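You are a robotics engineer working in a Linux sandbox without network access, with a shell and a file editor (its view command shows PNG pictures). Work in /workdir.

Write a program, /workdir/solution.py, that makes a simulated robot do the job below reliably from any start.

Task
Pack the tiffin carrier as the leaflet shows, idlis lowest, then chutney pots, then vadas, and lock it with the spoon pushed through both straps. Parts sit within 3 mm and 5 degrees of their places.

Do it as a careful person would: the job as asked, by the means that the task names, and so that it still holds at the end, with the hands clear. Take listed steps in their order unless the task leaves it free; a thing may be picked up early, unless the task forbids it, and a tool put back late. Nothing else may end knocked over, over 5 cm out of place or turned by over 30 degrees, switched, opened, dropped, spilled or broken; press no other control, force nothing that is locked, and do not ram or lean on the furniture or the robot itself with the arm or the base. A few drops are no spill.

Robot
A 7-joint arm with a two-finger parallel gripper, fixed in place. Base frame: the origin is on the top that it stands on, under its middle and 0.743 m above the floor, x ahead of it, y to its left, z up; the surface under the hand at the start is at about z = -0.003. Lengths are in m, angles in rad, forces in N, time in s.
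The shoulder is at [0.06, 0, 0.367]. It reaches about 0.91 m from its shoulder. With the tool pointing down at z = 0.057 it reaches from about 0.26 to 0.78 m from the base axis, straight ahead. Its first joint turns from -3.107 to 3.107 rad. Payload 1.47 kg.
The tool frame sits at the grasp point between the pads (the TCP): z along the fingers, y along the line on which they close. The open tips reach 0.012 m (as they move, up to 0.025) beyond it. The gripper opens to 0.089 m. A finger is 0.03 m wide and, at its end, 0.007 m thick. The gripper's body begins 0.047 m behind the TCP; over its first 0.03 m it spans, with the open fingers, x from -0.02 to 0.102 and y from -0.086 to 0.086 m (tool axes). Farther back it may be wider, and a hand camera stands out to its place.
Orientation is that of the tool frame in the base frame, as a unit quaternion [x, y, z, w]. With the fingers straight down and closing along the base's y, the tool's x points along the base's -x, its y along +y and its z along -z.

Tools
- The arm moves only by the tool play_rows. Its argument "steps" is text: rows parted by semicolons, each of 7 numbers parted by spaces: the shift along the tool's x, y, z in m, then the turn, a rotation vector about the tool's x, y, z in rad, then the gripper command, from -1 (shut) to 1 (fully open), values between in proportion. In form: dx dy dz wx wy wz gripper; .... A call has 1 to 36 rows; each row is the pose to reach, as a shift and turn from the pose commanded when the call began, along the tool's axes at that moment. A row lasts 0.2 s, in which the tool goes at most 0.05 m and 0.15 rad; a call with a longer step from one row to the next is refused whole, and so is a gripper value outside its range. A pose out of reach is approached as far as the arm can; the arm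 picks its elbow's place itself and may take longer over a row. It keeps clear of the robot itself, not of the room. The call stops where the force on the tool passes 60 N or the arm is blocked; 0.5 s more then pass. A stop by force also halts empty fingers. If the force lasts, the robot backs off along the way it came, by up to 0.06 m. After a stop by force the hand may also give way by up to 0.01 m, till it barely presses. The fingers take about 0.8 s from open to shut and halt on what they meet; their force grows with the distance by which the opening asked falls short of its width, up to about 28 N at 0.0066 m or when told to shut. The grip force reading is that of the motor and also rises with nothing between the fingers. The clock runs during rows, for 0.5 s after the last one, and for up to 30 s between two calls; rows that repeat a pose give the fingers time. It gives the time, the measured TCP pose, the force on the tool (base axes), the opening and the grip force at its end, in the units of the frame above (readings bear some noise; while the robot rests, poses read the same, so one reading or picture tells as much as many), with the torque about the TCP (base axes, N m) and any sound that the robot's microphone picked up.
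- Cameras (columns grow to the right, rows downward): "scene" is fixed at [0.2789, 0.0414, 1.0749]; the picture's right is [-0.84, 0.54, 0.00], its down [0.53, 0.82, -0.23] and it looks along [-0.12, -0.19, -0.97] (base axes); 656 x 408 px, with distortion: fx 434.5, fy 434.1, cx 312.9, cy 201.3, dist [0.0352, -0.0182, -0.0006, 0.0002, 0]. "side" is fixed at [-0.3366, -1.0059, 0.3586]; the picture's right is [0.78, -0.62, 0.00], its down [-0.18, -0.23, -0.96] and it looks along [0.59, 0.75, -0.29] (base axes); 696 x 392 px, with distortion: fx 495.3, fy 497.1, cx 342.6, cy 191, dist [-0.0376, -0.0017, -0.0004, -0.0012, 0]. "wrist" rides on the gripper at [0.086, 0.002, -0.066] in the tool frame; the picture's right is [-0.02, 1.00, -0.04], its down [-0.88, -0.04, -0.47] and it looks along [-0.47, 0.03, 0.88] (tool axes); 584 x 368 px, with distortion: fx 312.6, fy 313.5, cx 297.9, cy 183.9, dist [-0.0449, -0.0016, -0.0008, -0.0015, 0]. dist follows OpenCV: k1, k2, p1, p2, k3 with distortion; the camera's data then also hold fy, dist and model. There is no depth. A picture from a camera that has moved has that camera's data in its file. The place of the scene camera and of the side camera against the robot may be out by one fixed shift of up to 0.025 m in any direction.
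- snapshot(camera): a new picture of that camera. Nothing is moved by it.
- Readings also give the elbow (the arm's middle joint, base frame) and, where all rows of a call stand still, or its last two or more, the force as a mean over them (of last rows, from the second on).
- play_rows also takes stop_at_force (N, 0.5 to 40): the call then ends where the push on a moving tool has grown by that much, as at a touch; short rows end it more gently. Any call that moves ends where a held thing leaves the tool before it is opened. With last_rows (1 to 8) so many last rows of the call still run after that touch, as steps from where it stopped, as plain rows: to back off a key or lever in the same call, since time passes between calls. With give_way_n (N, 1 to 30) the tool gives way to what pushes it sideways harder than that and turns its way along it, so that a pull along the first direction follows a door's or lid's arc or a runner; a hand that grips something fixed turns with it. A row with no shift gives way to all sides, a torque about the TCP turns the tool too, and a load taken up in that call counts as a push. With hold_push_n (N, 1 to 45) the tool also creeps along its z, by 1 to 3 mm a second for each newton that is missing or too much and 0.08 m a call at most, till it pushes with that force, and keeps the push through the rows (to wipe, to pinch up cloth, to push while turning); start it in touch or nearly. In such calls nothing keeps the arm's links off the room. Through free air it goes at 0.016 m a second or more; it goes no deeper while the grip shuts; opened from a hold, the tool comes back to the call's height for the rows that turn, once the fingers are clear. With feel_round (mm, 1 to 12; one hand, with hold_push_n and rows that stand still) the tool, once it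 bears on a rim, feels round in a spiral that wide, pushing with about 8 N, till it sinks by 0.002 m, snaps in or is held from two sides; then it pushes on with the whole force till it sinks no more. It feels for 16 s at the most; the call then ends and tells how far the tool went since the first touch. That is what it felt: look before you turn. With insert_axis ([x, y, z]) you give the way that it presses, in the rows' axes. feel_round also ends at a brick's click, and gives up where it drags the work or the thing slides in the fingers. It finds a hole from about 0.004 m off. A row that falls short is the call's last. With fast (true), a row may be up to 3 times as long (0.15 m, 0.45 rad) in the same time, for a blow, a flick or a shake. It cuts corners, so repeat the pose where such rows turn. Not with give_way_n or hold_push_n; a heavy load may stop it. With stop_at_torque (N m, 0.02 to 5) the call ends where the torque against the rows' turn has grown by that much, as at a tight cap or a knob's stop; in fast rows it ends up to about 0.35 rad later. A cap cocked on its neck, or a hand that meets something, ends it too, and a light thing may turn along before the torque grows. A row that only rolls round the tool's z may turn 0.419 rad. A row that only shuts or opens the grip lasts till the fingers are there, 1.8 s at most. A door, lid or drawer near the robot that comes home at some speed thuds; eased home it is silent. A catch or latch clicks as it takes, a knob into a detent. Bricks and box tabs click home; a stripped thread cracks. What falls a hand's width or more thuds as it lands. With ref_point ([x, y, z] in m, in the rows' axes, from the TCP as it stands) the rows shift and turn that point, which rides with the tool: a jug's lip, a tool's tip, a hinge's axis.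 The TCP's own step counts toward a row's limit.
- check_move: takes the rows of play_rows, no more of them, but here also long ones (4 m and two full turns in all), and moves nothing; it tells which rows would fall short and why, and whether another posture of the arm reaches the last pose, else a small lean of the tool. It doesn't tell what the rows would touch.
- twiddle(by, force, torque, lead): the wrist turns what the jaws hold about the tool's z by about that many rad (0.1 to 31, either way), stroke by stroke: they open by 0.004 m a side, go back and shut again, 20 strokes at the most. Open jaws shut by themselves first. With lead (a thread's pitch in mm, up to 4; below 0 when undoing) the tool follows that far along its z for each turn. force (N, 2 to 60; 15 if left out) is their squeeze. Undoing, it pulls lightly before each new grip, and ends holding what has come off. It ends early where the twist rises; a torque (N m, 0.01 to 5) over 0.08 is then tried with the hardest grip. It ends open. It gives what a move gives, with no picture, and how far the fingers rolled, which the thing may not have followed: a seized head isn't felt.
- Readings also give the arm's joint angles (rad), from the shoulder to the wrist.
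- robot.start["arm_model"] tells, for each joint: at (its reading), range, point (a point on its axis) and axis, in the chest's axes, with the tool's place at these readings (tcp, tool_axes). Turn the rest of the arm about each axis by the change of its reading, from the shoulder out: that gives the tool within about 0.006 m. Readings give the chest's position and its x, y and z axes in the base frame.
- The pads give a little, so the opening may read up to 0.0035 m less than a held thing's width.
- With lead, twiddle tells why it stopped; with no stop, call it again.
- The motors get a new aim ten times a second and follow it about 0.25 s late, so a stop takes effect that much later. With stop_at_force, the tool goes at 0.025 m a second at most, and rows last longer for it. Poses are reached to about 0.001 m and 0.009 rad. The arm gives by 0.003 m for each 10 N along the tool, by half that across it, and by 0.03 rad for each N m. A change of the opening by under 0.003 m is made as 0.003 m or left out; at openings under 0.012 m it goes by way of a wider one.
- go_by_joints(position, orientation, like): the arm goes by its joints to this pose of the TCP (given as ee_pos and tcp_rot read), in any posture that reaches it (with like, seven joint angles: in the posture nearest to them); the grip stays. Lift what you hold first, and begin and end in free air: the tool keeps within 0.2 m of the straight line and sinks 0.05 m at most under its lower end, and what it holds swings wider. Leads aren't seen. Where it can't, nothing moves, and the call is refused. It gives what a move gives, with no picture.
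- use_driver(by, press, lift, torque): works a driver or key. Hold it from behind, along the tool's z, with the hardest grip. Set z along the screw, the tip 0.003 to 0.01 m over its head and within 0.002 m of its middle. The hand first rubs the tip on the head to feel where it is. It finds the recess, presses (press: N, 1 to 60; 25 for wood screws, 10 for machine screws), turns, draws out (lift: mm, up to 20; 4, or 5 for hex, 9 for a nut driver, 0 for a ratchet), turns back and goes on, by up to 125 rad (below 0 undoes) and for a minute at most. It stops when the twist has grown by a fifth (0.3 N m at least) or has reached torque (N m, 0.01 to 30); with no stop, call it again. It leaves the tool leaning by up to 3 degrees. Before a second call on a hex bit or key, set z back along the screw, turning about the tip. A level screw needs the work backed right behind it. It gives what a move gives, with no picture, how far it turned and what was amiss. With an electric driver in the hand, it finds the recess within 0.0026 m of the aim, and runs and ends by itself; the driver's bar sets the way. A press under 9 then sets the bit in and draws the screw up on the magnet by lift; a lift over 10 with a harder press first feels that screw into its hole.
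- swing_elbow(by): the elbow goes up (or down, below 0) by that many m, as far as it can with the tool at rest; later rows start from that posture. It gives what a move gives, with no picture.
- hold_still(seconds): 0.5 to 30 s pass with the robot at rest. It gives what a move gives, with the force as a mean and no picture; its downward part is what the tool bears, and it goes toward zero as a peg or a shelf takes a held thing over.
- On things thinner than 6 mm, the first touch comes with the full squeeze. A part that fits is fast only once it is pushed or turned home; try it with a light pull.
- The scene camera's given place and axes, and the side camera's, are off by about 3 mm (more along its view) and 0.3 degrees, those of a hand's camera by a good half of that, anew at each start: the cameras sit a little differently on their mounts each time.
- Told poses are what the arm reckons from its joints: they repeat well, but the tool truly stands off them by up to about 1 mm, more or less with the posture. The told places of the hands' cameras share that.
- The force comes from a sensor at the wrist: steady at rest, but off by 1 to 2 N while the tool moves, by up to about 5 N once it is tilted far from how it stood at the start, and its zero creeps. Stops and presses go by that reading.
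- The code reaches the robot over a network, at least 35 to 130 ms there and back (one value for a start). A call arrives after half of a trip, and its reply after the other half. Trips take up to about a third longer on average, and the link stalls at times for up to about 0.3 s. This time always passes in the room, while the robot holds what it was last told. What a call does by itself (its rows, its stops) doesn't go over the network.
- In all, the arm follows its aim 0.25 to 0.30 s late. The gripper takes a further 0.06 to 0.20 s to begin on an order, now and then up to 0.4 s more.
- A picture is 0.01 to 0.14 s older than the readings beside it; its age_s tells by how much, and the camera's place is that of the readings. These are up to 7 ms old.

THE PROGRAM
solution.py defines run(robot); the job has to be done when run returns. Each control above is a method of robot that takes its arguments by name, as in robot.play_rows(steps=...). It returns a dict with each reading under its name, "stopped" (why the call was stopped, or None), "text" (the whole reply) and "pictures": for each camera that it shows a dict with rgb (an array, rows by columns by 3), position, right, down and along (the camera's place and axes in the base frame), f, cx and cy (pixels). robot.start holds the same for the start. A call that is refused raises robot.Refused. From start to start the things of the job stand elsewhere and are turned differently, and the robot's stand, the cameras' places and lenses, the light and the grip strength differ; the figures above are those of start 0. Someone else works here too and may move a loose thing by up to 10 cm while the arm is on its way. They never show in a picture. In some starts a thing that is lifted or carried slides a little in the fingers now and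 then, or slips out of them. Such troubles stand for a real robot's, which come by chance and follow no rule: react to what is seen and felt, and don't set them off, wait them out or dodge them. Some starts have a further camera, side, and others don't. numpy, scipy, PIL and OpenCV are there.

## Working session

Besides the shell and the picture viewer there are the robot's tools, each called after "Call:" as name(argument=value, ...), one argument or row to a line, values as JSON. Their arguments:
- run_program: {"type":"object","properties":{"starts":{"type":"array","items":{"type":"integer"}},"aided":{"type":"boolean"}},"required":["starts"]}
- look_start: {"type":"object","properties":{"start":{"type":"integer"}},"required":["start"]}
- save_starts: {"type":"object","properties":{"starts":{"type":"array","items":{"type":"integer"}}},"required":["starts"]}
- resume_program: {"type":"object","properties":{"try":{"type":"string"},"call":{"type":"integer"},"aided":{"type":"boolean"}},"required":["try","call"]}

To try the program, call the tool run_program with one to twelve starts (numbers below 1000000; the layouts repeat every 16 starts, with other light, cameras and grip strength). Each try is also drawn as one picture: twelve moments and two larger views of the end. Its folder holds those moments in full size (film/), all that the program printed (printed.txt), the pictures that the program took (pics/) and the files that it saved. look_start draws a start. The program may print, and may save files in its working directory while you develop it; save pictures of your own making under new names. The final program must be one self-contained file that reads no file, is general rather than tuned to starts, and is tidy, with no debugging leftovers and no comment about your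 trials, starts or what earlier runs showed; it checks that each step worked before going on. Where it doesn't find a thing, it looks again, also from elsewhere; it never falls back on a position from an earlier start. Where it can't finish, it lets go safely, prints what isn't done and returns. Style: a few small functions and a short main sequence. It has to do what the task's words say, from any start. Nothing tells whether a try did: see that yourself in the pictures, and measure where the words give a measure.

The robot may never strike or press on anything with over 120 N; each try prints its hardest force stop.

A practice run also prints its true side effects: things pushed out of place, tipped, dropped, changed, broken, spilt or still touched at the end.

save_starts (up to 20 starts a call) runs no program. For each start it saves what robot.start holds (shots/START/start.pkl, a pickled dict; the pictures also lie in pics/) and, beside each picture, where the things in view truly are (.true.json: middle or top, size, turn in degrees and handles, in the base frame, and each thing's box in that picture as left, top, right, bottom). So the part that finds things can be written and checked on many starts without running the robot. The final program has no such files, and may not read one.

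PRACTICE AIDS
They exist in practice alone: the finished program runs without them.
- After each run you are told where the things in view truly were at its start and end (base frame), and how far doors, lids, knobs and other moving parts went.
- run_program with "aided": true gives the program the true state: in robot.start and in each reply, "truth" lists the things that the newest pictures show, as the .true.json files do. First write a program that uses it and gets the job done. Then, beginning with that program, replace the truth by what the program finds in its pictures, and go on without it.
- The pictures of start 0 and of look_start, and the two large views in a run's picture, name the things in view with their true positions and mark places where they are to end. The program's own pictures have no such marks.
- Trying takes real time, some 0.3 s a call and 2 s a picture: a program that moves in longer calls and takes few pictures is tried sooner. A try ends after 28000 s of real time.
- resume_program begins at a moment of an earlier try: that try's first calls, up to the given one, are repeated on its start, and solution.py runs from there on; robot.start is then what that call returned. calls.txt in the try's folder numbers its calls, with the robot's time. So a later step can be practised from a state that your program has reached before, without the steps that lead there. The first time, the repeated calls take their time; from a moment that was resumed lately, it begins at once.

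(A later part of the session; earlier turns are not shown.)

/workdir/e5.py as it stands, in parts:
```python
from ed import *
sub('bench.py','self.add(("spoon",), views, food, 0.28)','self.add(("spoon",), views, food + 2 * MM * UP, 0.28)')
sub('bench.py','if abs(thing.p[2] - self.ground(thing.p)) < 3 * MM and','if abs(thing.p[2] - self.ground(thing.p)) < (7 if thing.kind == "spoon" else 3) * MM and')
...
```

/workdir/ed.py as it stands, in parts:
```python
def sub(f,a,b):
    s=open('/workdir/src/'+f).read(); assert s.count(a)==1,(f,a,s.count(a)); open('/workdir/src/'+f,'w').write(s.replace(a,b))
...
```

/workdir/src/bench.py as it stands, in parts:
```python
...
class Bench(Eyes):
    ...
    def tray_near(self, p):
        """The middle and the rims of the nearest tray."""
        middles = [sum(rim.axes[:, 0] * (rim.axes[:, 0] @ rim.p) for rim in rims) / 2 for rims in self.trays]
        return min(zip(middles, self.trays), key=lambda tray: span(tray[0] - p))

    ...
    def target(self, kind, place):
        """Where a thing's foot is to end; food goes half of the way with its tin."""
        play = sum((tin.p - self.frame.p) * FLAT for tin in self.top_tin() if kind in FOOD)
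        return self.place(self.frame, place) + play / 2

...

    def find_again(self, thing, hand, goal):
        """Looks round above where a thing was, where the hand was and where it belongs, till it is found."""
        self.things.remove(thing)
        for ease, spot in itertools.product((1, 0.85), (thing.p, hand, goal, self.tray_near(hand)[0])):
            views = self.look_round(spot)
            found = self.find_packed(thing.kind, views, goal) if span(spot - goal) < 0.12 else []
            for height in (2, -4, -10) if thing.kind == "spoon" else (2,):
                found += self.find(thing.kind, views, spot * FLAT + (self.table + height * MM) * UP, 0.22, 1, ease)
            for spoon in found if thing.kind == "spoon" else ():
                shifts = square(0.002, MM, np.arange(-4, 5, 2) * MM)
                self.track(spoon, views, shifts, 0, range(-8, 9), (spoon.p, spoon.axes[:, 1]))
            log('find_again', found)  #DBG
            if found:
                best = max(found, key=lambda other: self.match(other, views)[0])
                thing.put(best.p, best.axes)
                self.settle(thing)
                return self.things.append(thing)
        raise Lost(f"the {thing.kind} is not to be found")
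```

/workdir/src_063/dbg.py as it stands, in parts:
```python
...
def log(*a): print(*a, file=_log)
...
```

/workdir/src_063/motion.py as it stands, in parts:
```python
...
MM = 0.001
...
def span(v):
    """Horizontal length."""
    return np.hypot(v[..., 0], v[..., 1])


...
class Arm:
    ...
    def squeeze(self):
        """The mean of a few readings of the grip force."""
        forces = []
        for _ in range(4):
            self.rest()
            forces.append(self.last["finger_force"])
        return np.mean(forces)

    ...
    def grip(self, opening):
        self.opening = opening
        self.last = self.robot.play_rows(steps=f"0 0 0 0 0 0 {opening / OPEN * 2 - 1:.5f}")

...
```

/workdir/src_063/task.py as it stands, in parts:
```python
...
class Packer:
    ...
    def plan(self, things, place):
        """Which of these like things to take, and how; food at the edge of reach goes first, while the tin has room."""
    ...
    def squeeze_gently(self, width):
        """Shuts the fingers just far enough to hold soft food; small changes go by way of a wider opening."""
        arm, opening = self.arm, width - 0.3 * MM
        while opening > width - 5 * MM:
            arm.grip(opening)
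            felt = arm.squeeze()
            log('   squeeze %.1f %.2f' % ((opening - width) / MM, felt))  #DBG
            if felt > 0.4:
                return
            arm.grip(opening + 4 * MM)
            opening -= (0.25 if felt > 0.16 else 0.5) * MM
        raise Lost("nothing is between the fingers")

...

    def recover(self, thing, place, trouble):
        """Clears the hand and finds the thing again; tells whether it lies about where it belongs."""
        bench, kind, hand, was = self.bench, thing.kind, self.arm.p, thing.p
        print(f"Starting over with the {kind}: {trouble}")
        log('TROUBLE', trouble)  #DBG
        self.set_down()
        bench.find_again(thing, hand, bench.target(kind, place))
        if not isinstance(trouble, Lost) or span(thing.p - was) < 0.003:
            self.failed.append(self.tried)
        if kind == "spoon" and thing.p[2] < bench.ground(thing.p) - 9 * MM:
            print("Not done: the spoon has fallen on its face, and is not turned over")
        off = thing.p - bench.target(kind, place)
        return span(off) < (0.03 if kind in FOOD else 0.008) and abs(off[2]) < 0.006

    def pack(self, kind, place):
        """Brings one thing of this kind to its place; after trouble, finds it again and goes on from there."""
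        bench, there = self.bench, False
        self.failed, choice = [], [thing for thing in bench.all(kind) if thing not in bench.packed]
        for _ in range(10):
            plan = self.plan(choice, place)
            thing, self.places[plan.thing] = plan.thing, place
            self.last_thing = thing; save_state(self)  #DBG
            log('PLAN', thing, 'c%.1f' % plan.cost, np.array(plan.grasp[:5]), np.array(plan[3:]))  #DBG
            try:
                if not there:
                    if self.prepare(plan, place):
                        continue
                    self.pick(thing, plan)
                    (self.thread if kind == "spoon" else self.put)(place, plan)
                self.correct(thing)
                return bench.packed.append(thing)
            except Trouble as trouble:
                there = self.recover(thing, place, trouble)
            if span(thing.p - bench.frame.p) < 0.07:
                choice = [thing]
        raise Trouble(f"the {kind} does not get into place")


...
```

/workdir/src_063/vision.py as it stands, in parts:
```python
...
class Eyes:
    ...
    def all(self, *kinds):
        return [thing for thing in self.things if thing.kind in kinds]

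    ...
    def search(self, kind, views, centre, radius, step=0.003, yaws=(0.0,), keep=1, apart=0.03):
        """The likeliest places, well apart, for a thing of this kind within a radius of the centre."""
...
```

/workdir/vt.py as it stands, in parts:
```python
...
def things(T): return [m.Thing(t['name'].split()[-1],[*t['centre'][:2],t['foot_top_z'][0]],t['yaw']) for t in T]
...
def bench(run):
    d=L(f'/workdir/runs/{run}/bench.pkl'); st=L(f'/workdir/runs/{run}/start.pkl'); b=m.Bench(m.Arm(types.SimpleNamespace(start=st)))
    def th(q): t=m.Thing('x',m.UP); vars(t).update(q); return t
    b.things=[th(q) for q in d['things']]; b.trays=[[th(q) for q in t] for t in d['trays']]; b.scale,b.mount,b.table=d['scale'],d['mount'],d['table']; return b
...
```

```bash
cd /workdir && cat src/motion.py | sed -n 1,360p
```

```text
"""Packs the tiffin carrier tier by tier and locks it with the spoon.

Arm moves the hand, Eyes and Bench find things with the hand's camera, and Packer takes, sets and checks each part.
"""
import contextlib
import itertools
from collections import namedtuple

import cv2
import numpy as np
from scipy.spatial.transform import Rotation

MM = 0.001
UP = np.array([0.0, 0.0, 1.0])
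FLAT = np.array([1.0, 1.0, 0.0])
OPEN = 0.089
HAND, SENSOR = 0.247, 0.14  # from the TCP back to the wrist and to its force sensor
CLEAR_Z = 0.25
TRAVEL_Z = 0.33

Pose = namedtuple("Pose", "p yaw lean")


class Trouble(Exception):
    """A step did not work."""


class Lost(Trouble):
    """A thing is not where it was."""


class OutOfReach(Trouble):
    """The arm does not get to a pose."""


def unit(degrees):
    a = np.radians(degrees)
    return np.stack([np.cos(a), np.sin(a), np.zeros_like(a)], -1)


def heading(v):
    return np.degrees(np.arctan2(v[..., 1], v[..., 0]))


def wrap(degrees, period=360.0):
    return (degrees + period / 2) % period - period / 2


def span(v):
    """Horizontal length."""
    return np.hypot(v[..., 0], v[..., 1])


def turn(yaw):
    return np.array([unit(yaw), unit(yaw + 90), UP]).T


def tool_axes(pose):
    """The hand's camera looks toward yaw; lean tips the top of the hand the same way."""
    u, c, s = unit(pose.yaw), np.cos(np.radians(pose.lean)), np.sin(np.radians(pose.lean))
    return np.array([s * UP - c * u, unit(pose.yaw + 90), -c * UP - s * u]).T


def shifted(pose, by):
    return pose._replace(p=pose.p + by)


def at_height(pose, z):
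    return pose._replace(p=pose.p * FLAT + z * UP)


def between(a, b, step):
    """Poses along the straight way from a to b."""
    way, spin, tip = b.p - a.p, wrap(b.yaw - a.yaw), b.lean - a.lean
    n = int(max(np.linalg.norm(way) / step, np.hypot(spin, tip) / 7)) + 1
    return [Pose(a.p + k * way, a.yaw + k * spin, a.lean + k * tip) for k in np.arange(1, n + 1) / n]


def tip_depth(gap):
    """How far the fingertips stand beyond the TCP."""
    return np.sqrt(0.055 ** 2 - (gap / 2 - 0.009) ** 2) - 0.030


def hand_boxes(gap, shut):
    """Lower and upper corners of boxes (tool axes, y mirrored) that hold the hand between two openings."""
    g, i, t = gap / 2 / MM, shut / 2 / MM, tip_depth(shut) / MM
    boxes = np.array([
        [-12.5, i, t - 42, 12.5, g + 7.5, t], [-15.7, i, t - 42, 15.7, g + 7.5, t - 2],  # fingers
        [-8, i, t - 42, 8, g + 14, t - 9], [-15, 0, -70, 15, g + 14, t - 39],
        [-8, 0, -70, 8, g + 20, t - 42], [-8, 0, -70, 8, g + 28, t - 49],  # links
        [-8, 0, -85, 8, g + 36, t - 56], [-8, 0, -70, 8, g + 47, t - 63],
        [-23, 0, -150, 23, 51, -47], [-29, 0, -150, 29, 38, -55], [-38, 0, -150, 38, 20, -90],  # body
        [-61, 0, -120, 0, 16, -83], [0, 0, -128, 85, 9, -85], [70, 0, -106, 115, 20, -58],  # box, stalk, camera
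        [-42, 0, -330, 42, 28, -150], [-28, 0, -330, 28, 57, -152]])  # wrist
    return boxes[:, :3] * MM, boxes[:, 3:] * MM


def clearances(pose, boxes, points):
    """Least distance from the points to each box of the hand."""
    q = (points - pose.p) @ tool_axes(pose)
    q[:, 1] = abs(q[:, 1])
    q = q[(abs(q[:, 0] - 0.02) < 0.1) & (q[:, 1] < 0.1)].T
    out = [np.maximum(low[:, None] - v, v - high[:, None]) for low, high, v in zip(boxes[0].T, boxes[1].T, q)]
    return np.maximum(np.maximum(out[0], out[1]), out[2]).min(1, initial=0.02)


class Arm:
    def __init__(self, robot):
        self.robot, self.last = robot, robot.start
        self.model = {key: np.array(value) for key, value in robot.start["arm_model"].items()}
        self.chest = np.array(robot.start["chest position"])
        self.shoulder = self.chest + self.model["point"][0]
        self.opening, self.keep_off, self.carrying, self.offset = OPEN, 0.28, False, np.zeros(3)

    @property
    def p(self):
        return self.last["ee_pos"] + self.offset

    @property
    def axes(self):
        return Rotation.from_quat(self.last["tcp_rot"]).as_matrix()

    @property
    def pose(self):
        axes = self.axes
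        return Pose(self.p, heading(axes[:, 1]) - 90, np.degrees(np.arctan2(axes[2, 0], -axes[2, 2])))

    @property
    def gap(self):
        return self.last["finger_gap"]

    def squeeze(self):
        """The mean of a few readings of the grip force."""
        forces = []
        for _ in range(4):
            self.rest()
            forces.append(self.last["finger_force"])
        return np.mean(forces)

    def holding(self):
        return self.gap > 1.5 * MM and (self.last["finger_force"] > 0.7 or any(self.squeeze() > 0.2 for _ in range(3)))

    def bearing(self, p):
        return heading(p - self.shoulder)

    def stretch(self, pose):
        """Distance from the shoulder to the wrist; the arm is straight at 0.648."""
        z = tool_axes(pose)[:, 2]
        v = pose.p - HAND * z - self.shoulder
        return np.hypot(v @ z, np.linalg.norm(v - (v @ z) * z) - 0.076)

    def twist(self, pose):
        """Angle of the last joint with the elbow up, in degrees."""
        return wrap(180 + self.bearing(pose.p - HAND * tool_axes(pose)[:, 2]) - pose.yaw)

    def bend(self, pose):
        """How far (rad) the wrist stays from straight, where the hand wobbles, on its way down to a pose."""
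        z = tool_axes(pose)[:, 2]
        v = pose.p - HAND * z - self.shoulder
        out, aside, _ = z @ turn(heading(v))
        radius, heights = span(v) + 0.076 * z[2], v[2] - 0.076 * out + np.array([0, 0.1])
        d = np.hypot(radius, heights)
        forearm = np.arctan2(radius, -heights) - np.arccos(np.minimum((d * d + 0.035) / (0.703 * d), 1)) - 0.22
        return np.hypot(np.clip(0, *sorted(forearm - np.arcsin(out))), aside)

    def strain(self, pose):
        """How awkward a pose is for the arm: 0 if easy, 10 or more if hardly within reach."""
        radius = span(pose.p - HAND * tool_axes(pose)[:, 2] - self.shoulder)
        free_twist = 80 if span(pose.p - self.shoulder) < 0.23 else 150
        stretch, twist = max(self.stretch(pose), self.stretch(shifted(pose, 0.1 * UP))), abs(self.twist(pose))
        excess = [(0.27 - radius) * 12, (0.24 - radius) * 150, (0.225 - radius) * 400, (stretch - 0.625) * 1000,
                  (twist - free_twist) / 30, (twist - 150) / 3, twist / 900, (0.25 - self.bend(pose)) * 10]
        return np.maximum(excess, 0).sum()

    def forward(self, joints):
        """The tool's place and axes, and each joint's point and axis."""
        m, rot, shift, points, axes = self.model, np.eye(3), self.chest, [], []
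        turns = Rotation.from_rotvec(m["axis"] * (joints - m["at"])[:, None]).as_matrix()
        for point, axis, step in zip(m["point"], m["axis"], turns):
            points.append(rot @ point + shift)
            axes.append(rot @ axis)
            shift, rot = shift + rot @ (point - step @ point), rot @ step
        return rot @ m["tcp"] + shift, rot @ m["tool_axes"].T, np.array(points), np.array(axes)

    def solve(self, pose, elbow, joints):
        """Joint angles near the given ones for a pose, with the elbow so far to the side."""
        goal = tool_axes(pose)
        side = unit(self.bearing(pose.p - HAND * goal[:, 2]) + 90)
        for _ in range(25):
            p, rot, points, axes = self.forward(joints)
            error = np.r_[pose.p - p, Rotation.from_matrix(goal @ rot.T).as_rotvec(),
                          elbow - (points[3] - self.shoulder) @ side if elbow else -joints[2]]
            if abs(error).max() < MM:
                break
            last = np.cross(axes, points[3] - points) @ side * (np.arange(7) < 3) if elbow else np.eye(7)[2]
            jac = np.c_[np.cross(axes, p - points), axes, last].T
            joints = joints + np.clip(jac.T @ np.linalg.solve(jac @ jac.T + 1e-4 * np.eye(7), error), -0.3, 0.3)
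        return joints

    def postures(self, gate, way):
        """Joint angles at the gate, those first that leave the joints most room along the way from there."""
        seed = np.array([np.radians(self.bearing(gate.p)), 0, 0, 2, 0, 1.1, np.radians(self.twist(gate))])
        found = []
        for elbow in (0, 0.16, -0.16):
            track = [self.solve(gate, elbow, self.solve(gate, 0, seed))]
            for a, b in zip([gate] + way, way):
                for pose in between(a, b, 0.06):
                    track.append(self.solve(pose, elbow, track[-1]))
            low, high = self.model["range"].T
            room = min(np.min(track - low), np.min(high - track), 0.3)
            found.append((abs(elbow) / 10 + 0.3 * (track[0][2] > 0.1) - room, track[0]))
        return [joints for _, joints in sorted(found, key=lambda f: f[0])]

    def rows(self, poses):
        shifts = (np.array([pose.p for pose in poses]) - self.p) @ self.axes
        turns = Rotation.from_matrix([self.axes.T @ tool_axes(pose) for pose in poses]).as_rotvec()
        rows = np.c_[shifts, turns * (abs(turns).max() > 0.006), np.full(len(poses), self.opening / OPEN * 2 - 1)]
        return ";".join(" ".join(f"{v:.5f}" for v in row) for row in rows)

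    def note(self, reply):
        """Keeps a move's readings; tells whether it ended early at a touch ("touch") or for no cause ("again")."""
        self.last = reply
        why = reply["stopped"] or ""
        if "left the tool" in why:
            self.rest()
            if self.carrying and not self.holding():
                raise Lost("it slipped out of the fingers")
            return "again"
        if "as much as was asked" in why:
            return "touch"
        if why:
            raise Trouble(why)
        if any(key.startswith("out of reach") for key in reply):
            raise OutOfReach("a pose is out of reach")

    def move(self, goal, step=0.025, **options):
        """Goes in a straight line; tells whether a touch ended it."""
        for _ in range(20):
            poses = between(self.pose, goal, step)
            ended = self.note(self.robot.play_rows(steps=self.rows(poses[:36]), **options))
            if ended == "touch" or not ended and len(poses) <= 36:
                return bool(ended)
        raise Trouble("the arm does not get there")

    def ease(self, goal, force, step=0.002):
        """Goes slowly, and on after a passing touch; returns how far from the goal it was held up."""
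        left = [np.inf]
        while self.move(goal, step, stop_at_force=force):
            left.append(np.linalg.norm(goal.p - self.p))
            if left[-1] < MM or left[-2] - left[-1] < 0.004:
                return left[-1]
        return 0.0

    def torque(self):
        """The torque about the wrist's sensor, which reads much steadier than the force."""
        return self.last["moment"] + np.cross(SENSOR * self.axes[:, 2], self.last["force"])

    def creep(self, up, felt):
        """Goes up or down in small steps till something is felt; tells whether it is."""
        for _ in range(round(abs(up) / 0.0007)):
            if felt():
                return True
            self.move(shifted(self.pose, 0.0007 * np.sign(up) * UP))
        return False

    def drag(self, by, free):
        """Goes level by so much, while the hand bears down with about 2 N more than its free reading."""
        way, left = by * FLAT / span(by), span(by)
        for _ in range(30):
            push, start = self.rest()[2] - free, self.p
            self.move(shifted(self.pose, ((push > 0.5) * way + np.clip((push - 2) / 4, -0.6, 0.7) * UP) * MM))
            left -= (push > 0.5) * (self.p - start) @ way
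            if left < 0.4 * MM:
                return

    def climb(self, z):
        """Goes straight up; where the arm is folded too tightly for that, the hand leans away from the shoulder."""
        for _ in range(6):
            with contextlib.suppress(OutOfReach):
                return self.move(at_height(self.pose, z), 0.006)
            (p, yaw, lean), out = self.pose, unit(self.bearing(self.p))
            self.move(Pose(p + 2 * MM * (out - UP), yaw, lean + 4 * out @ unit(yaw)))
        raise OutOfReach("the hand does not get up")

    def gate(self, pose, farther=0.0):
        """A pose high over the table from which the given one is reached."""
        out, lack = unit(self.bearing(pose.p)), self.keep_off + farther - span(pose.p - self.shoulder)
        pose = shifted(at_height(pose, max(pose.p[2], TRAVEL_Z)), max(lack, 0) * out)
        while self.stretch(pose) > 0.61:
            pose = shifted(pose, -0.01 * out)
        return pose

    def travel(self, goal, *then):
        """Goes high over the table to the goal, in a posture that also reaches the poses after it."""
        if self.p[2] < CLEAR_Z and span(self.p - self.shoulder) < 0.28:
            self.climb(CLEAR_Z)
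        way = [goal]
        if goal.p[2] < CLEAR_Z and span(goal.p - self.shoulder) < 0.28:
            way.insert(0, at_height(goal, CLEAR_Z))
        if not any(self.cross(way + list(then), farther) for farther in (0, 0.08)):
            raise OutOfReach("the way is out of reach")
        for pose in way:
            if np.linalg.norm(pose.p - self.p) > 0.003:
                self.move(pose)

    def cross(self, way, farther):
        """Goes to the gate of a way; farther out, the elbow has more room. Tells whether the way is then in reach."""
        start, gate = self.gate(self.pose, farther), self.gate(way[0], farther)
        with contextlib.suppress(OutOfReach):
            if np.linalg.norm(start.p - self.p) > 0.01:
                self.move(start)
            if any(self.swing(gate, joints) and self.reaches(way) for joints in self.postures(gate, way)):
                return True
            if farther:
                self.circle(gate)
                return self.reaches(way)
        return False

    def circle(self, goal):
        """Goes round the shoulder by rows, without winding the last joint past its stop."""
        here = self.pose
        bearings, radii = self.bearing(np.array([here.p, goal.p])), span(np.array([here.p, goal.p]) - self.shoulder)
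        sweep = wrap(bearings[1] - bearings[0])
        spin = sweep + self.twist(here) - self.twist(goal)
        spin += wrap(goal.yaw - here.yaw - spin)
        for k in np.arange(1, 7) / 6:
            p = self.shoulder + (radii[0] + k * (radii[1] - radii[0])) * unit(bearings[0] + k * sweep)
            pose = Pose(p, here.yaw + k * spin, here.lean + k * (goal.lean - here.lean))
            self.move(at_height(pose, goal.p[2]))

    def reaches(self, way):
        poses = [q for a, b in zip([self.pose] + way, way) for q in between(a, b, 0.025)]
        return "would fall short" not in self.robot.check_move(steps=self.rows(poses[:36]))

    def swing(self, pose, joints):
        """Goes by the joints; tells whether there was a way."""
        try:
            for _ in range(5):
                if not self.note(self.robot.go_by_joints(
                        position=pose.p.tolist(), like=joints.tolist(),
                        orientation=Rotation.from_matrix(tool_axes(pose)).as_quat().tolist())):
                    return True
        except self.robot.Refused:
            pass
        return False

    def grip(self, opening):
        self.opening = opening
        self.last = self.robot.play_rows(steps=f"0 0 0 0 0 0 {opening / OPEN * 2 - 1:.5f}")

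    def rest(self, seconds=0.5):
        """Stands still; returns the mean force."""
        self.last = self.robot.hold_still(seconds=seconds)
        return np.array(self.last.get("mean force", self.last["force"]))
```

```bash
cd /workdir; cat sq sq2 sq3 sl | head -60; grep -c "thud" runs/0[456]*/log.txt | grep -v ":0"
```

```text
#!/usr/bin/env python3
import sys,glob,re
for d in sorted(glob.glob(f'/workdir/runs/{sys.argv[1]}*'),key=lambda s:int(s.split('start')[1])):
    out=[]
    for seg in open(d+'/log.txt').read().split('\nPLAN ')[1:]:
        S=re.findall(r'squeeze (\S+) (\S+)',seg)
        if S: A=[float(b) for b in re.findall(r' g[\d.]+/([\d.]+)',seg.split('FELL')[0])]; out.append('%s%d:%s/%.1f/%.0f'%(seg[0],len(S),S[-1][0],float(S[-1][1]),max(A)))
    print(d.split('start')[1]+':',' '.join(out))
#!/usr/bin/env python3
import sys,glob,re
for a in sys.argv[1:]:
  for d in glob.glob(f'/workdir/runs/{a}'):
    for seg in open(d+'/log.txt').read().split('\nPLAN ')[1:]:
        if seg[:4] in('idli',):
            g=[float(x) for x in re.search(r' c\S+ \[(.*?)\]',seg)[1].split()]
            S=re.findall(r'#(\d+) (\w)\w+ .* g([\d.]+/[\d.]+)',seg); k=next(i for i,s in enumerate(S) if float(s[2].split('/')[0])<g[4]*1000+2)
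            print(a[-7:],'#'+S[k][0],'w%.1f a%.0f h%.1f l%.0f'%(g[4]*1000,g[0]*1000,g[2]*1000,g[3]),' '.join(s[1]+s[2] for s in S[k:-5]))
#!/usr/bin/env python3
# sq3 RUN_startN k...: gap/force sequences of the k-th soft picks
import sys,re
segs=[s for s in open(f'/workdir/runs/{sys.argv[1]}/log.txt').read().split('\nPLAN ')[1:] if 'squeeze' in s]
for k in sys.argv[2:]:
    s=segs[int(k)]; print(sys.argv[1],k,re.sub(' +',' ',s.split('\n')[0]).replace('t0.0 ','')); a=s.rindex('track',0,s.index('squeeze')); print('  ',re.search(r'ERR.*?\]|no truth',s[a:])[0],re.search(r'#\d+',s[a:])[0],end=' '); o=[]
    for l in re.split('FELL|TROUBLE',s[a:])[0].split('\n'):
        g=re.search(r'#\d+ (\w).* g([\d.]+)/([\d.]+)',l)
        if g: o.append((' %s:'%g[2] if g[1]!='h' else '')+g[3]+('!' if 'left the' in l else '')+',')
        if 'squeeze' in l: o.append('|')
    print(''.join(o).replace(', ',' ').replace(',|','|'))
#!/usr/bin/env python3
import sys,glob,re
for d in sorted(glob.glob(f'/workdir/runs/{sys.argv[1]}*'),key=lambda s:int(s.split('start')[1])):
    for seg in open(d+'/log.txt').read().split('\nPLAN ')[1:]:
        k=re.match(r'\w+',seg)[0]
        if re.search(sys.argv[2],seg):
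            L=seg.split('\n'); g=re.search(r' c\S+ \[(.*?)\]',L[0])[1].split(); o=[]
            for l in L:
                if re.match('(track|LOST) '+k,l) and 'ERR' in l: x=re.search(r' t(\S+) s(\S+) by (\[.*?\]) ERR (.*)',l); o.append('%s t%s s%s by%s E%s'%(l[0],x[1],x[2][2:],x[3],x[4]))
                if l[:4] in('SLID','seat','TROU'): o.append(l[:9])
            print(re.sub(' +',' ',' '.join([d.split('start')[1],re.search(r'#\d+',seg)[0],k,'l'+g[3],'|',' | '.join(o[1:])])).replace('[ ','[').replace(' ]',']').replace('0.','.'))
runs/041_start16/log.txt:1
runs/041_start19/log.txt:1
runs/046_start30/log.txt:1
runs/046_start32/log.txt:1
runs/049_start102/log.txt:1
runs/050_start117/log.txt:1
runs/051_start127/log.txt:1
runs/054_start137/log.txt:1
runs/054_start146/log.txt:1
runs/056_start139/log.txt:1
runs/064_start245/log.txt:1
```

```bash
cd /workdir; ./sq 064; for f in $(grep -l thud runs/0[56]*/log.txt runs/049*/log.txt); do echo $f $(awk '/^PLAN/{k=$2} /thud/{print k, $1, $2, $5,$6,$7,$8}' $f); done; grep -h "^TROUBLE" runs/0{49,50,51,54,56,60,64}*/log.txt | sort | uniq -c
```

```text
240: i2:-0.8/0.7/1 i2:-0.8/1.1/2 i2:-0.8/0.9/2 i2:-0.8/0.8/1 v5:-2.3/0.6/1 v2:-0.8/0.7/1 v1:-0.3/0.6/1
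241: i1:-0.3/0.6/1 i3:-1.1/1.3/2 i3:-0.8/1.6/2 i2:-0.8/1.1/2 v3:-1.3/0.8/2 v2:-0.8/1.2/2 v4:-1.8/0.5/1
242: i1:-0.3/0.9/1 i1:-0.3/0.6/1 i3:-1.1/0.6/2 i2:-0.8/0.5/1 v2:-0.6/0.6/1 v3:-0.8/0.8/1 v4:-1.8/0.5/1
243: i3:-0.8/1.0/2 i3:-1.1/1.3/2 i2:-0.8/0.8/1 i3:-0.8/1.1/2 v2:-0.8/0.9/1 v1:-0.3/0.5/1 v1:-0.3/1.3/2
244: i3:-1.1/0.6/1 i1:-0.3/0.4/1 i4:-1.1/0.6/1 i4:-1.3/1.1/1 v3:-1.3/0.6/1 v2:-0.8/1.2/2 v2:-0.6/1.2/2
245: i1:-0.3/0.8/1 i4:-1.1/0.8/2 i2:-0.8/0.8/1 i2:-0.8/0.9/1 v4:-1.8/0.5/1
246: i2:-0.8/1.4/2 i1:-0.3/0.9/1 i4:-1.3/1.8/2 i1:-0.3/0.7/1 v4:-1.6/4.5/5 v5:-2.3/1.7/2 v4:-1.8/1.0/1
247: i1:-0.3/0.6/1 i1:-0.3/0.9/1 i2:-0.8/1.2/2 i1:-0.3/0.6/1 v4:-1.8/0.8/1 v4:-1.8/0.7/1 v1:-0.3/0.9/1
248: i2:-0.8/0.6/1 i4:-1.1/1.2/2 i3:-0.8/1.6/2 i2:-0.8/0.6/1 v4:-1.8/0.8/1 v2:-0.8/1.1/2 v5:-2.3/1.2/2
249: i1:-0.3/0.5/1 i2:-0.8/0.9/2 i2:-0.8/1.1/2 i2:-0.8/1.1/2 v4:-1.8/0.8/2 v3:-1.3/0.6/1 v3:-0.8/1.8/2
250: i1:-0.3/0.5/1 i3:-1.1/1.1/1 i2:-0.8/0.9/2 i2:-0.8/0.9/1 v1:-0.3/0.8/16 v1:-0.3/0.7/1 v2:-0.8/0.6/1
261: i3:-1.1/1.3/2 i4:-1.3/1.1/2 i2:-0.8/0.6/1 i2:-0.8/0.7/1 v6:-2.6/1.8/2 v3:-1.1/2.0/3 v1:-0.3/1.0/1
runs/050_start117/log.txt spoon[ #1180 go_b 58.4 339.7] y179.3 l-6.5
runs/051_start127/log.txt lid[218.2 #1313 play [221.5 -89.2 209.6] y149.7
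runs/054_start137/log.txt handle[ #1049 play [ 129.3 -636.8 235.1]
runs/054_start146/log.txt pot[ #580 play [ 420.3 -418.7 241.5]
runs/056_start139/log.txt tin[361.1 #93 play t161 [335.3 135.5 162.7]
runs/064_start245/log.txt vada[ #832 play [ 402.1 -248.1 331.
runs/049_start102/log.txt lid[207.4 #919 play [215.3 5. 193.1] y-60.1
      1 TROUBLE a pose is out of reach
     14 TROUBLE it slipped out of the fingers
      1 TROUBLE stopped in row 13: the force on the tool passed its limit at 63 N (the readings are from after the stop); the commanded pose is now the measured one
      1 TROUBLE stopped in row 14: the force on the tool passed its limit at 61 N (the readings are from after the stop); the commanded pose is now the measured one
      1 TROUBLE stopped in row 14: the force on the tool passed its limit at 62 N (the readings are from after the stop); the commanded pose is now the measured one
      1 TROUBLE stopped in row 14: the force on the tool passed its limit at 63 N (the readings are from after the stop); the commanded pose is now the measured one
      1 TROUBLE stopped in row 16: the force on the tool passed its limit at 63 N (the readings are from after the stop); the commanded pose is now the measured one
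      1 TROUBLE stopped in row 19: the force on the tool passed its limit at 62 N (the readings are from after the stop); the commanded pose is now the measured one
      1 TROUBLE stopped in row 20: the force on the tool passed its limit at 63 N (the readings are from after the stop); the commanded pose is now the measured one
      1 TROUBLE stopped in row 26: the force on the tool passed its limit at 61 N (the readings are from after the stop); the commanded pose is now the measured one
      1 TROUBLE the handle does not seat
      1 TROUBLE the handle is not where it was
      1 TROUBLE the idli does not come along
      1 TROUBLE the idli does not go in
      9 TROUBLE the idli is not where it was
      2 TROUBLE the idli is not where it was put
      5 TROUBLE the idli slipped out of the fingers
      1 TROUBLE the lid is not where it was
     10 TROUBLE the pot is not where it was
      4 TROUBLE the spoon does not go through the straps
      1 TROUBLE the spoon is not where it was
      1 TROUBLE the spoon is not where it was put
      2 TROUBLE the tin is not where it was
      3 TROUBLE the vada is not where it was
      1 TROUBLE the vada slipped out of the fingers
      4 TROUBLE the way is out of reach
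```

```bash
cd /workdir && ./sq3 064_start250 4; ./sq3 064_start246 4;  ./sq3 064_start245 4; for r in 049 050 051 054 056 060; do ./sq $r; done | grep -o "v[0-9]*:[^ ]*" | awk -F/ '{print $2, $3}' | sort -n | awk '{a[$1]=a[$1]" "$2} END{for(k in a) print k":"a[k]}' | sort -n
```

```text
064_start250 4 vada[ 499.2 -609.9 -1.4] y0.0 s0.63 c20.5 [-0.0013 0. 0.0034 12. 0.0457] [95. 0.014 0. ]
   ERR [0.7 0.5 0.6] #742  59.8:0.1 59.8:0.0 45.1:0.3,0.4,1.0,0.7,1.1| 45.1:0.6,0.7,0.6,0.6,0.7 45.1:0.8 45.1:0.8 45.1:0.6,0.6,0.4,0.3,0.8,0.5 45.1:0.4 45.1:0.8 45.1:0.9,0.1 49.3:0.1,0.1,0.0,
064_start246 4 vada[ 200.1 -724.8 -1.5] y0.0 s0.63 c1.9 [-0.0013 0. 0.0035 12. 0.0461] [90. 0.014 0. ]
   ERR [0.3 0.5 0.5] #709  60.0:0.1 60.0:0.0 46.0:0.1,0.1,0.2,0.3,0.1| 49.9:0.0 46.0:0.1,0.1,0.0,0.1,0.0| 49.9:0.0 44.9:0.0,0.0,0.0,0.0,0.1| 48.8:0.4 43.9:5.3,4.5,4.7,4.3,4.7| 43.9:4.8 43.9:4.9 43.9:4.9 43.9:4.8,5.1 43.9:4.4 43.9:4.8 43.9:4.5,4.7 48.8:0.1,0.0,0.1,
064_start245 4 vada[ 411.4 -250.7 0.8] y-0.0 s0.77 c7.8 [ 0.0106 0. 0.0054 -6. 0.0509] [160. 0.014 0.006]
   ERR [-1.1  0.4 -0.2] #798  64.8:0.1 64.8:0.1 50.8:0.0,0.0,0.0,0.0,0.0| 54.9:0.1 49.9:0.1,0.0,0.0,0.1,0.1| 53.9:0.0 49.9:0.0,0.1,0.0,0.1,0.1| 53.9:0.0 48.7:0.1,0.5,0.3,0.6,0.5|0.2,0.3,0.1,0.3 48.7:0.7,0.4,0.7,0.4,0.5 48.7:0.0 48.7:0.1 48.7:0.0 48.7:0.0,0.1,0.1,0.0,0.1,0.1,0.1,0.2,0.0,0.0,0.1,0.1,0.0,0.1,
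0.4: 1 1 1 1
0.5: 1 1 1 1 1 1 1 1 1 1 1 1 1 1 1 1 1 1 1 1 1 2 2 21
0.6: 1 1 1 1 1 1 1 1 1 1 1 1 1 1 1 1 1 2
0.7: 1 1 1 1 1 1 1 1 1 1 1 1 1 1 2 2
0.8: 1 1 1 1 1 1 1 1 1 1 1 2 2 2 2 2 2
0.9: 1 1 1 1 1 1 1 1 1 2 2 2 2 2 2 2 2 2 2 2
1.0: 1 1 1 1 2 2 2 2 2 2 2
1.1: 1 1 1 1 1 1 1 1 1 1 1 1 1 1 1 1 2 2 2 2 2 2 2 2 2 2
1.2: 1 2 2 2 2 2 2 2 2 2 2 2
1.3: 2 2 2 2 2 2 2 2 2 2
1.4: 2 2 2 2 2 2 2 2 2 2 2 2
1.5: 2 2 2 2 2 2 2
1.6: 2 2 2 2 2 2 2 2
1.7: 2 2
1.8: 2 2 2 3
1.9: 2 2 23
2.0: 2 2 2
7.3: 10
```

```bash
cd /workdir && for r in 049 050 051 054 056 060; do ./sq $r | grep "/7.3/" | sed "s/^/$r /"; done; grep -h "TROUBLE the idli slipped" -l runs/0{49,50,51,54,56,60,64}*/log.txt
```

```text
054 163: i1:-0.3/0.6/1 i1:-0.3/0.5/1 i1:-0.3/0.5/1 i4:-1.1/1.6/2 i2:-0.8/1.1/1 v3:-1.3/0.8/1 v7:-2.8/7.3/10 v2:-0.8/0.9/2
runs/050_start114/log.txt
runs/051_start127/log.txt
runs/051_start130/log.txt
```

```bash
cd /workdir && ./sq3 054_start163 6; cat > /tmp/a.py <<'E'
import glob,re
import numpy as np
rows=[]
for r in ('049','050','051','054','056','060','064'):
  for d in glob.glob(f'/workdir/runs/{r}*'):
    for seg in open(d+'/log.txt').read().split('\nPLAN ')[1:]:
        if seg.startswith('vada') and 'squeeze' in seg:
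            g=[float(x) for x in re.search(r' c\S+ \[(.*?)\]',seg)[1].split()]
            a=seg.rindex('squeeze'); 
            S=re.findall(r'squeeze (\S+) (\S+)',seg)
            F=[float(b) for b in re.findall(r' g[\d.]+/([\d.]+)',re.split('LOW|TROUBLE',seg[a:])[0])]
            rows.append((np.mean(F[:9]),float(S[-1][1]),g[0]*1000,g[2]*1000,g[3],d[14:],'slipped' in seg))
rows.sort()
print(len(rows))
for r in rows[:22]: print('%.2f %.2f a%.0f h%.1f l%.0f %s %s'%r)
E
python3 /tmp/a.py
```

```text
054_start163 6 vada[ 274.4 -330.3 -2.6] y-0.0 s0.62 c4.5 [ -0.0033 0. 0.0036 -14. 0.052 ] [125. 0.014 150. 0. ]
   ERR [-0.8 -0.5 -1.6] #1016  65.5:0.1 65.5:0.0 51.5:0.1,0.1,0.0,0.1,0.0| 55.5:0.1 50.8:0.1,0.0,0.0,0.6,0.3| 54.8:0.0 50.8:0.2,0.0,0.0,0.1,0.1| 54.8:0.0 50.8:0.0,0.1,0.0,0.1,0.0| 54.8:0.0 50.0:0.3,0.5,0.5,0.2,0.3| 54.0:0.1 50.0:0.0,0.0,0.0,0.0,0.0| 54.0:0.1 51.2:0.0!,0.0,9.8,9.7,9.9| 47.3:9.8 47.3:9.8 47.3:10.1 47.3:9.6 47.3:9.5,9.4 47.3:9.9 47.3:8.9 47.3:9.7,10.3 52.0:0.2,0.0,0.0,
232
0.21 0.53 a11 h5.5 l-6 054_start149 False
0.28 0.42 a4 h2.6 l6 054_start136 False
0.30 0.45 a-5 h4.3 l0 064_start242 False
0.31 0.42 a4 h3.1 l6 049_start100 False
0.33 0.60 a-5 h3.0 l0 049_start111 False
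0.37 0.57 a4 h2.9 l6 050_start119 False
0.37 0.57 a11 h5.5 l-6 050_start117 False
0.37 0.50 a4 h2.6 l6 050_start113 False
0.38 0.55 a4 h2.6 l6 050_start113 False
0.40 0.47 a-12 h8.2 l20 051_start133 False
0.40 0.88 a1 h3.4 l-6 064_start247 False
0.40 0.47 a11 h5.4 l-6 064_start245 True
0.41 0.50 a4 h2.6 l6 054_start145 False
0.42 0.73 a4 h2.8 l6 064_start250 False
0.43 0.53 a11 h5.6 l-6 054_start147 False
0.43 0.80 a-2 h4.9 l20 051_start131 False
0.44 0.80 a1 h3.8 l-6 051_start123 False
0.46 0.47 a-1 h3.4 l12 056_start138 False
0.46 0.65 a11 h5.5 l-6 060_start181 False
0.46 0.43 a-1 h3.5 l12 060_start150 False
0.47 0.68 a-12 h8.3 l20 051_start131 False
0.48 0.62 a-2 h4.9 l20 054_start147 False
```

```bash
cd /workdir && cat > /tmp/a.py <<'E'
import glob,re
n=0
for d in sorted(glob.glob('/workdir/runs/0[456]*')):
    try: L=open(d+'/log.txt').read().split('\n')
    except: continue
    kind=''
    for i,l in enumerate(L):
        if l.startswith('PLAN'): kind=l[5:9]
        if 'left the' in l and re.search(r'play 1 ',l) and kind in('idli','vada') and any('squeeze' in x for x in L[i-2:i+7]):
            seq=[(re.search(r' g([\d.]+/[\d.]+)',x)[1]+('!' if 'left the' in x else '')) if re.search(r' g([\d.]+/[\d.]+)',x) else '|' for x in L[i-3:i+7]]
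            print(d[14:],kind,re.search(r'#\d+',l)[0],' '.join(seq)); n+=1
print(n)
E
python3 /tmp/a.py | tail -40
```

```text
041_start16 vada #848 50.4/0.4 | 54.4/0.1 49.2/0.1! 49.2/0.0 49.2/0.1 49.2/0.1 49.2/0.0 | 54.0/0.0
041_start16 vada #878 47.2/1.4 | 52.0/0.0 46.8/0.0! 46.8/0.1 46.8/0.1 46.8/0.1 46.8/0.1 | 52.0/0.0
041_start17 idli #142 38.5/0.1 | 43.2/0.1 39.2/0.1! 36.0/0.2 36.0/0.3 36.0/0.7 36.0/0.1 | 42.1/0.1
041_start17 vada #790 | 58.0/0.0 58.0/0.0 44.3/1.2! 44.3/2.0 44.3/1.0 44.3/1.8 44.3/1.4 | 48.2/0.0
041_start17 vada #840 | 58.0/0.1 58.0/0.0 44.6/2.5! 44.6/2.4 44.6/2.0 44.6/1.7 44.6/2.4 | 44.6/2.8
041_start19 idli #289 43.2/0.5 | 48.0/0.0 42.8/0.8! 42.8/0.5 42.8/1.0 42.8/1.0 42.8/1.2 | 42.8/1.0
041_start24 vada #795 | 58.1/0.1 58.1/0.0 44.3/3.9! 44.3/3.8 44.3/3.3 44.3/3.3 44.3/4.0 | 44.3/3.2
041_start53 vada #855 | 63.6/0.0 63.6/0.0 49.3/0.0! 50.1/0.7 50.1/0.7 50.1/0.6 50.1/1.1 | 54.9/0.0
054_start163 vada #1054 50.0/0.0 | 54.0/0.1 51.2/0.0! 50.5/0.0 47.5/9.8 47.5/9.7 47.5/9.9 | 47.3/9.8
9
```

```bash
cd /workdir && cat > /tmp/e.py <<'E'
from ed import *
sub('bench.py','''    def find_again(self, thing, hand, goal):
        """Looks round above where a thing was, where the hand was and where it belongs, till it is found."""
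        self.things.remove(thing)
        for ease, spot in itertools.product((1, 0.85), (thing.p, hand, goal, self.tray_near(hand)[0])):
''','''    def find_again(self, thing, spots, goal):
        """Looks round above these spots, the thing's goal and the trays, till the thing is found."""
        self.things.remove(thing)
        spots = [*spots, goal, *(self.tray_near(p)[0] for p in spots)]
        spots = [p for k, p in enumerate(spots) if all(span(p - other) > 0.04 for other in spots[:k])]
        for ease, spot in itertools.product((1, 0.85), spots):
''')
sub('task.py','''    def recover(self, thing, place, trouble):''','''    def recover(self, thing, start, place, trouble):''')
sub('task.py','bench.find_again(thing, hand, bench.target(kind, place))','bench.find_again(thing, (was, hand, start), bench.target(kind, place))')
sub('task.py','thing, self.places[plan.thing] = plan.thing, place','thing, start, self.places[plan.thing] = plan.thing, plan.thing.p, place')
sub('task.py','there = self.recover(thing, place, trouble)','there = self.recover(thing, start, place, trouble)')
sub('task.py','''            felt = arm.squeeze()
''','''            felt = 0.2 if arm.last["stopped"] else arm.squeeze()
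''')
sub('task.py','''            arm.grip(opening + 4 * MM)
''','''            arm.grip(max(opening, arm.gap) + 4 * MM)
''')
E
PYTHONPATH=. python3 /tmp/e.py; for s in 242 249; do echo == $s; awk '/^PLAN spoon/{f=1} f' runs/064_start$s/log.txt | grep -v "^   #\|^PUSH\|^side\|perch\|pose" | sed 's/  */ /g' | cut -c1-170; done
```

```text
== 242
PLAN spoon[ 340.8 -637.7 3.6] y-65.1 t0.0 s0.59 c26.7 [-0. 0. 0.0098 0. 0.036 ] [180. 0.014 0. ]
track spoon[ 340.8 -638.2 3.6] y-65.1 t0.0 s0.56 by [-0.1 -0.5 0. ] no truth was0.50 +0
track spoon[ 340.7 -638.1 3.6] y-65.0 t0.0 s0.46 by [-0. 0.2 0. ] no truth was0.38 +0
track spoon[ 339.6 -638.5 3.6] y-65.8 t0.0 s0.36 by [-0.7 -0.2 -0. ] no truth was0.27 +0
STATE 938
PLAN spoon[ 253.4 -590.5 2.2] y-155.0 t3.0 s0.36 c0.1 [-0. 0. 0.0018 0. 0.036 ] [180. 0.014 0. ]
track spoon[ 253. -590.5 2.2] y-155.0 t3.0 s0.66 by [-0.4 -0. 0. ] no truth was0.67 +0
track spoon[ 253.2 -590.5 2.2] y-155.0 t3.0 s0.58 by [0.2 0. 0. ] no truth was0.54 +0
track spoon[ 253.8 -591. 2.2] y-157.9 t3.0 s0.43 by [ 0.3 0.1 -0. ] no truth was0.28 +0
 bring c0.0 180
shows 0.24 ERR [-0.4 -0.2 -0.4] tilt0 dyaw-0.3
DROOP -0.1
CAPTIVE False [-0.2 -0.2 11. ]
TROUBLE the spoon does not go through the straps
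track spoon[ 252.9 -590.7 3. ] y-154.5 t3.5 s0.52 by [-0.9 -0.5 2. ] no truth was0.44 +0
track spoon[ 252.9 -590.8 3.1] y-154.5 t3.6 s0.52 by [-1.7 -0.9 4.4] no truth was0.41 +0
track spoon[ 252.9 -590.7 3. ] y-154.5 t3.5 s0.52 by [-2.1 -1.1 5.6] no truth was0.37 +0
find_again [spoon[ 252.9 -590.7 3. ] y-154.5 t3.5 s0.52, spoon[ 252.9 -590.8 3.1] y-154.5 t3.6 s0.52, spoon[ 252.9 -590.7 3. ] y-154.5 t3.5 s0.52]
STATE 1165
PLAN spoon[ 252.9 -590.8 3.1] y-154.5 t3.6 s0.23 c1.3 [-0.0027 0. 0.0021 12. 0.036 ] [180. 0.014 0. ]
track spoon[ 252.8 -590.4 3.1] y-154.5 t3.6 s0.68 by [-0.1 0.3 0. ] no truth was0.55 +0
track spoon[ 252.9 -590.4 3.1] y-154.5 t3.6 s0.59 by [0.1 0.1 0. ] no truth was0.56 +0
track spoon[ 253. -590.6 3.1] y-156.3 t3.6 s0.39 by [-0.1 0.2 -0. ] no truth was0.28 +0
 bring c0.0 180
shows 0.14 ERR [-0.4 -0.2 -0.4] tilt0 dyaw-0.3
shows 0.28 ERR [-0.4 -0.2 -0.4] tilt0 dyaw-0.3
 bring c0.0 180
shows 0.17 ERR [-0.4 -0.2 -0.4] tilt0 dyaw-0.3
DROOP -0.2
CAPTIVE True [ 0.3 -0.2 4.1]
track frame[ 315.6 -266.9 -0.4] y-76.1 t0.0 s0.21 by [ 1. 0.4 -0. ] ERR [ 0.6 0.1 -0.4] tilt0 dyaw-0.1 was0.16 +16
track spoon[ 342.6 -373.2 154.9] y-75.8 t0.0 s0.36 by [ 1.8 -0.1 -0. ] no truth was0.12 +0
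RESULT spoon seen [ 0.8 -0.5 -1.5] 1.8 
cpu 148.82451941399998
== 249
PLAN spoon[232.9 17.1 3.2] y86.4 t0.0 s0.55 c59.2 [-0.0071 0. 0.002 33. 0.0314] [180. 0.0035 0. ]
track spoon[233.2 17.3 3.2] y86.3 t0.0 s0.56 by [0.3 0.3 0. ] no truth was0.56 +0
track spoon[233.4 17.3 3.2] y86.3 t0.0 s0.52 by [ 0.2 -0.1 0. ] no truth was0.44 +0
track spoon[233.5 17.3 3.2] y86.5 t0.0 s0.46 by [0. 0. 0.] no truth was0.47 +0
STATE 920
PLAN spoon[352.4 82.5 1.3] y86.0 t3.0 s0.46 c4.1 [-0.0027 0. 0.0002 12. 0.0314] [180. 0.014 0. ]
track spoon[352. 82.2 1.3] y86.3 t3.0 s0.61 by [-0.5 -0.3 0. ] no truth was0.57 +0
track spoon[351.9 82.1 1.3] y86.2 t3.0 s0.51 by [-0.1 -0.1 0. ] no truth was0.48 +0
track spoon[350.3 82. 1.3] y83.2 t3.0 s0.38 by [-0. -0.1 -0. ] no truth was0.25 +0
 bring c0.0 180
shows 0.17 ERR [-0.1 0.1 -0.8] tilt0 dyaw0.3
shows 0.37 ERR [-0.1 0.1 -0.8] tilt0 dyaw0.3
 bring c0.0 180
shows 0.18 ERR [-0.1 0.1 -0.8] tilt0 dyaw0.3
DROOP -7.4
DROOP 0.8
TROUBLE the spoon does not go through the straps
track spoon[350.5 82.7 2.4] y86.6 t3.1 s0.61 by [0. 0.8 1.3] no truth was0.51 +0
track spoon[350.5 82.7 2.4] y86.6 t3.1 s0.62 by [-0. 0.8 1.8] no truth was0.51 +0
track spoon[350.5 82.7 2.4] y86.6 t3.1 s0.61 by [-0. 0.7 2.1] no truth was0.53 +0
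find_again [spoon[350.5 82.7 2.4] y86.6 t3.1 s0.61, spoon[350.5 82.7 2.4] y86.6 t3.1 s0.62, spoon[350.5 82.7 2.4] y86.6 t3.1 s0.61]
STATE 1053
PLAN spoon[350.5 82.7 2.4] y86.6 t3.1 s0.26 c7.1 [-0.0049 0. 0.0009 22. 0.0314] [180. 0.014 0. ]
track spoon[350.8 83. 2.4] y86.6 t3.1 s0.64 by [0.3 0.3 0. ] no truth was0.58 +0
track spoon[351.2 82.8 2.4] y86.5 t3.1 s0.51 by [ 0.4 -0.2 0. ] no truth was0.35 +0
track spoon[351.3 82.8 2.4] y86.5 t3.1 s0.52 by [0.2 0. 0. ] no truth was0.45 +0
 bring c1.2 180
shows 0.08 ERR [-0.1 0.1 -0.8] tilt0 dyaw-0.7
shows 0.36 ERR [-0.1 0.1 -0.8] tilt0 dyaw-0.7
 bring c1.2 180
shows 0.09 ERR [-0.1 0.1 -0.8] tilt0 dyaw-0.7
DROOP 0.7
CAPTIVE True [-0.7 0.8 4. ]
track frame[ 342.4 -364.5 -0.8] y-50.1 t0.0 s0.37 by [-0.5 0.4 -0. ] ERR [-0.6 0.5 -0.8] tilt0 dyaw-1.1 was0.32 +16
track spoon[ 405.1 -437.9 134.4] y-49.3 t0.0 s0.41 by [-0.1 0.4 0. ] no truth was0.39 +0
RESULT spoon seen [ 1.7 -0.4 -1.5] 2.3 
NUDGE spoon [-1.7 0.4 0. ]
track frame[ 342.4 -364.3 -0.8] y-49.9 t0.0 s0.35 by [0. 0.3 0. ] ERR [ 0.4 0.7 -0.8] tilt0 dyaw0.1 was0.35 +16
track spoon[ 402.2 -436.8 134.4] y-49.9 t0.0 s0.38 by [-2. 0.9 0. ] no truth was0.22 +0
RESULT spoon seen [-1.4 0.3 -1.5] 2.1 
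cpu 135.688648406
```

```bash
cd /workdir && cat > t85.py <<'E'
import glob,re,sys
rows=[]
for r in sys.argv[1:]:
  for d in glob.glob(f'/workdir/runs/{r}*'):
    for seg in open(d+'/log.txt').read().split('\nPLAN ')[1:]:
        if seg.startswith('spoon') and 'DROOP' in seg:
            pre=seg[:seg.index('DROOP')]
            T=re.findall(r'snap (s\d+)\n(?:track|LOST) spoon\[.*?\] y(\S+) t(\S+) s(\S+) by \[(.*?)\].*was(\S+)',pre)
            if len(T)<3: continue
            g=re.search(r' c\S+ \[(.*?)\] \[(.*?)\]',seg)
            rows.append((round(float(T[2][1])-float(T[1][1]),1),d[14:],T[2][0],'s'+T[1][3],'was'+T[2][5],'s'+T[2][3],'l'+g[1].split()[3],'e'+g[2].split()[0],'t'+T[2][2],re.findall(r'DROOP (\S+)',seg),'X%d'%seg.count('STOP')))
rows.sort()
for r in rows:
    if abs(r[0])>0.55 or r[-1]!='X0': print(*r)
print(len(rows))
E
python3 t85.py 051 054 056 060 064
```

```text
-3.0 064_start249 s100 s0.51 was0.25 s0.38 l12. e180. t3.0 ['-7.4', '0.8'] X8
-2.9 064_start242 s099 s0.58 was0.28 s0.43 l0. e180. t3.0 ['-0.1'] X8
-1.8 064_start242 s106 s0.59 was0.28 s0.39 l12. e180. t3.6 ['-0.2'] X3
-1.4 051_start131 s096 s0.54 was0.24 s0.38 l12. e180. t3.0 ['-4.4', '0.3'] X6
-0.8 060_start211 s107 s0.63 was0.43 s0.45 l12. e180. t3.0 ['0.3'] X0
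-0.7 054_start145 s117 s0.59 was0.31 s0.50 l0. e180. t3.0 ['-0.6'] X0
-0.6 064_start244 s102 s0.65 was0.36 s0.46 l0. e180. t3.0 ['8.9', '0.0'] X0
-0.4 060_start195 s177 s0.49 was0.41 s0.44 l22. e180. t3.0 ['2.2'] X6
-0.3 056_start179 s105 s0.48 was0.45 s0.49 l22. e180. t3.0 ['-11.5', '-0.6'] X3
-0.2 060_start195 s159 s0.53 was0.36 s0.47 l22. e180. t2.8 ['-2.8'] X7
-0.1 060_start195 s114 s0.54 was0.47 s0.45 l22. e180. t3.0 ['-1.4'] X8
-0.1 060_start195 s168 s0.50 was0.46 s0.48 l22. e180. t2.9 ['1.4'] X6
-0.1 060_start195 s186 s0.53 was0.40 s0.43 l22. e180. t3.0 ['2.0'] X6
0.0 056_start138 s098 s0.60 was0.20 s0.37 l0. e180. t3.0 ['8.8', '0.4'] X1
0.1 060_start195 s123 s0.48 was0.35 s0.39 l22. e180. t3.0 ['2.8'] X6
0.3 054_start163 s161 s0.56 was0.43 s0.47 l0. e180. t3.0 ['9.5', '0.7', '5.1', '-17.9', '-0.8'] X13
0.3 060_start195 s150 s0.47 was0.27 s0.31 l22. e180. t1.6 ['0.7'] X6
0.4 060_start195 s132 s0.49 was0.22 s0.32 l22. e180. t1.5 ['0.6'] X6
0.4 060_start195 s141 s0.44 was0.18 s0.27 l22. e180. t1.3 ['3.8'] X6
0.6 051_start124 s100 s0.41 was0.25 s0.35 l0. e0. t3.0 ['0.4'] X0
0.6 060_start181 s108 s0.45 was0.12 s0.48 l-15. e0. t0.0 ['1.3'] X4
0.7 054_start137 s115 s0.58 was0.36 s0.46 l12. e180. t3.0 ['0.8'] X0
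7.4 060_start152 s094 s0.24 was0.10 s0.37 l0. e0. t0.0 ['0.9'] X2
69
```

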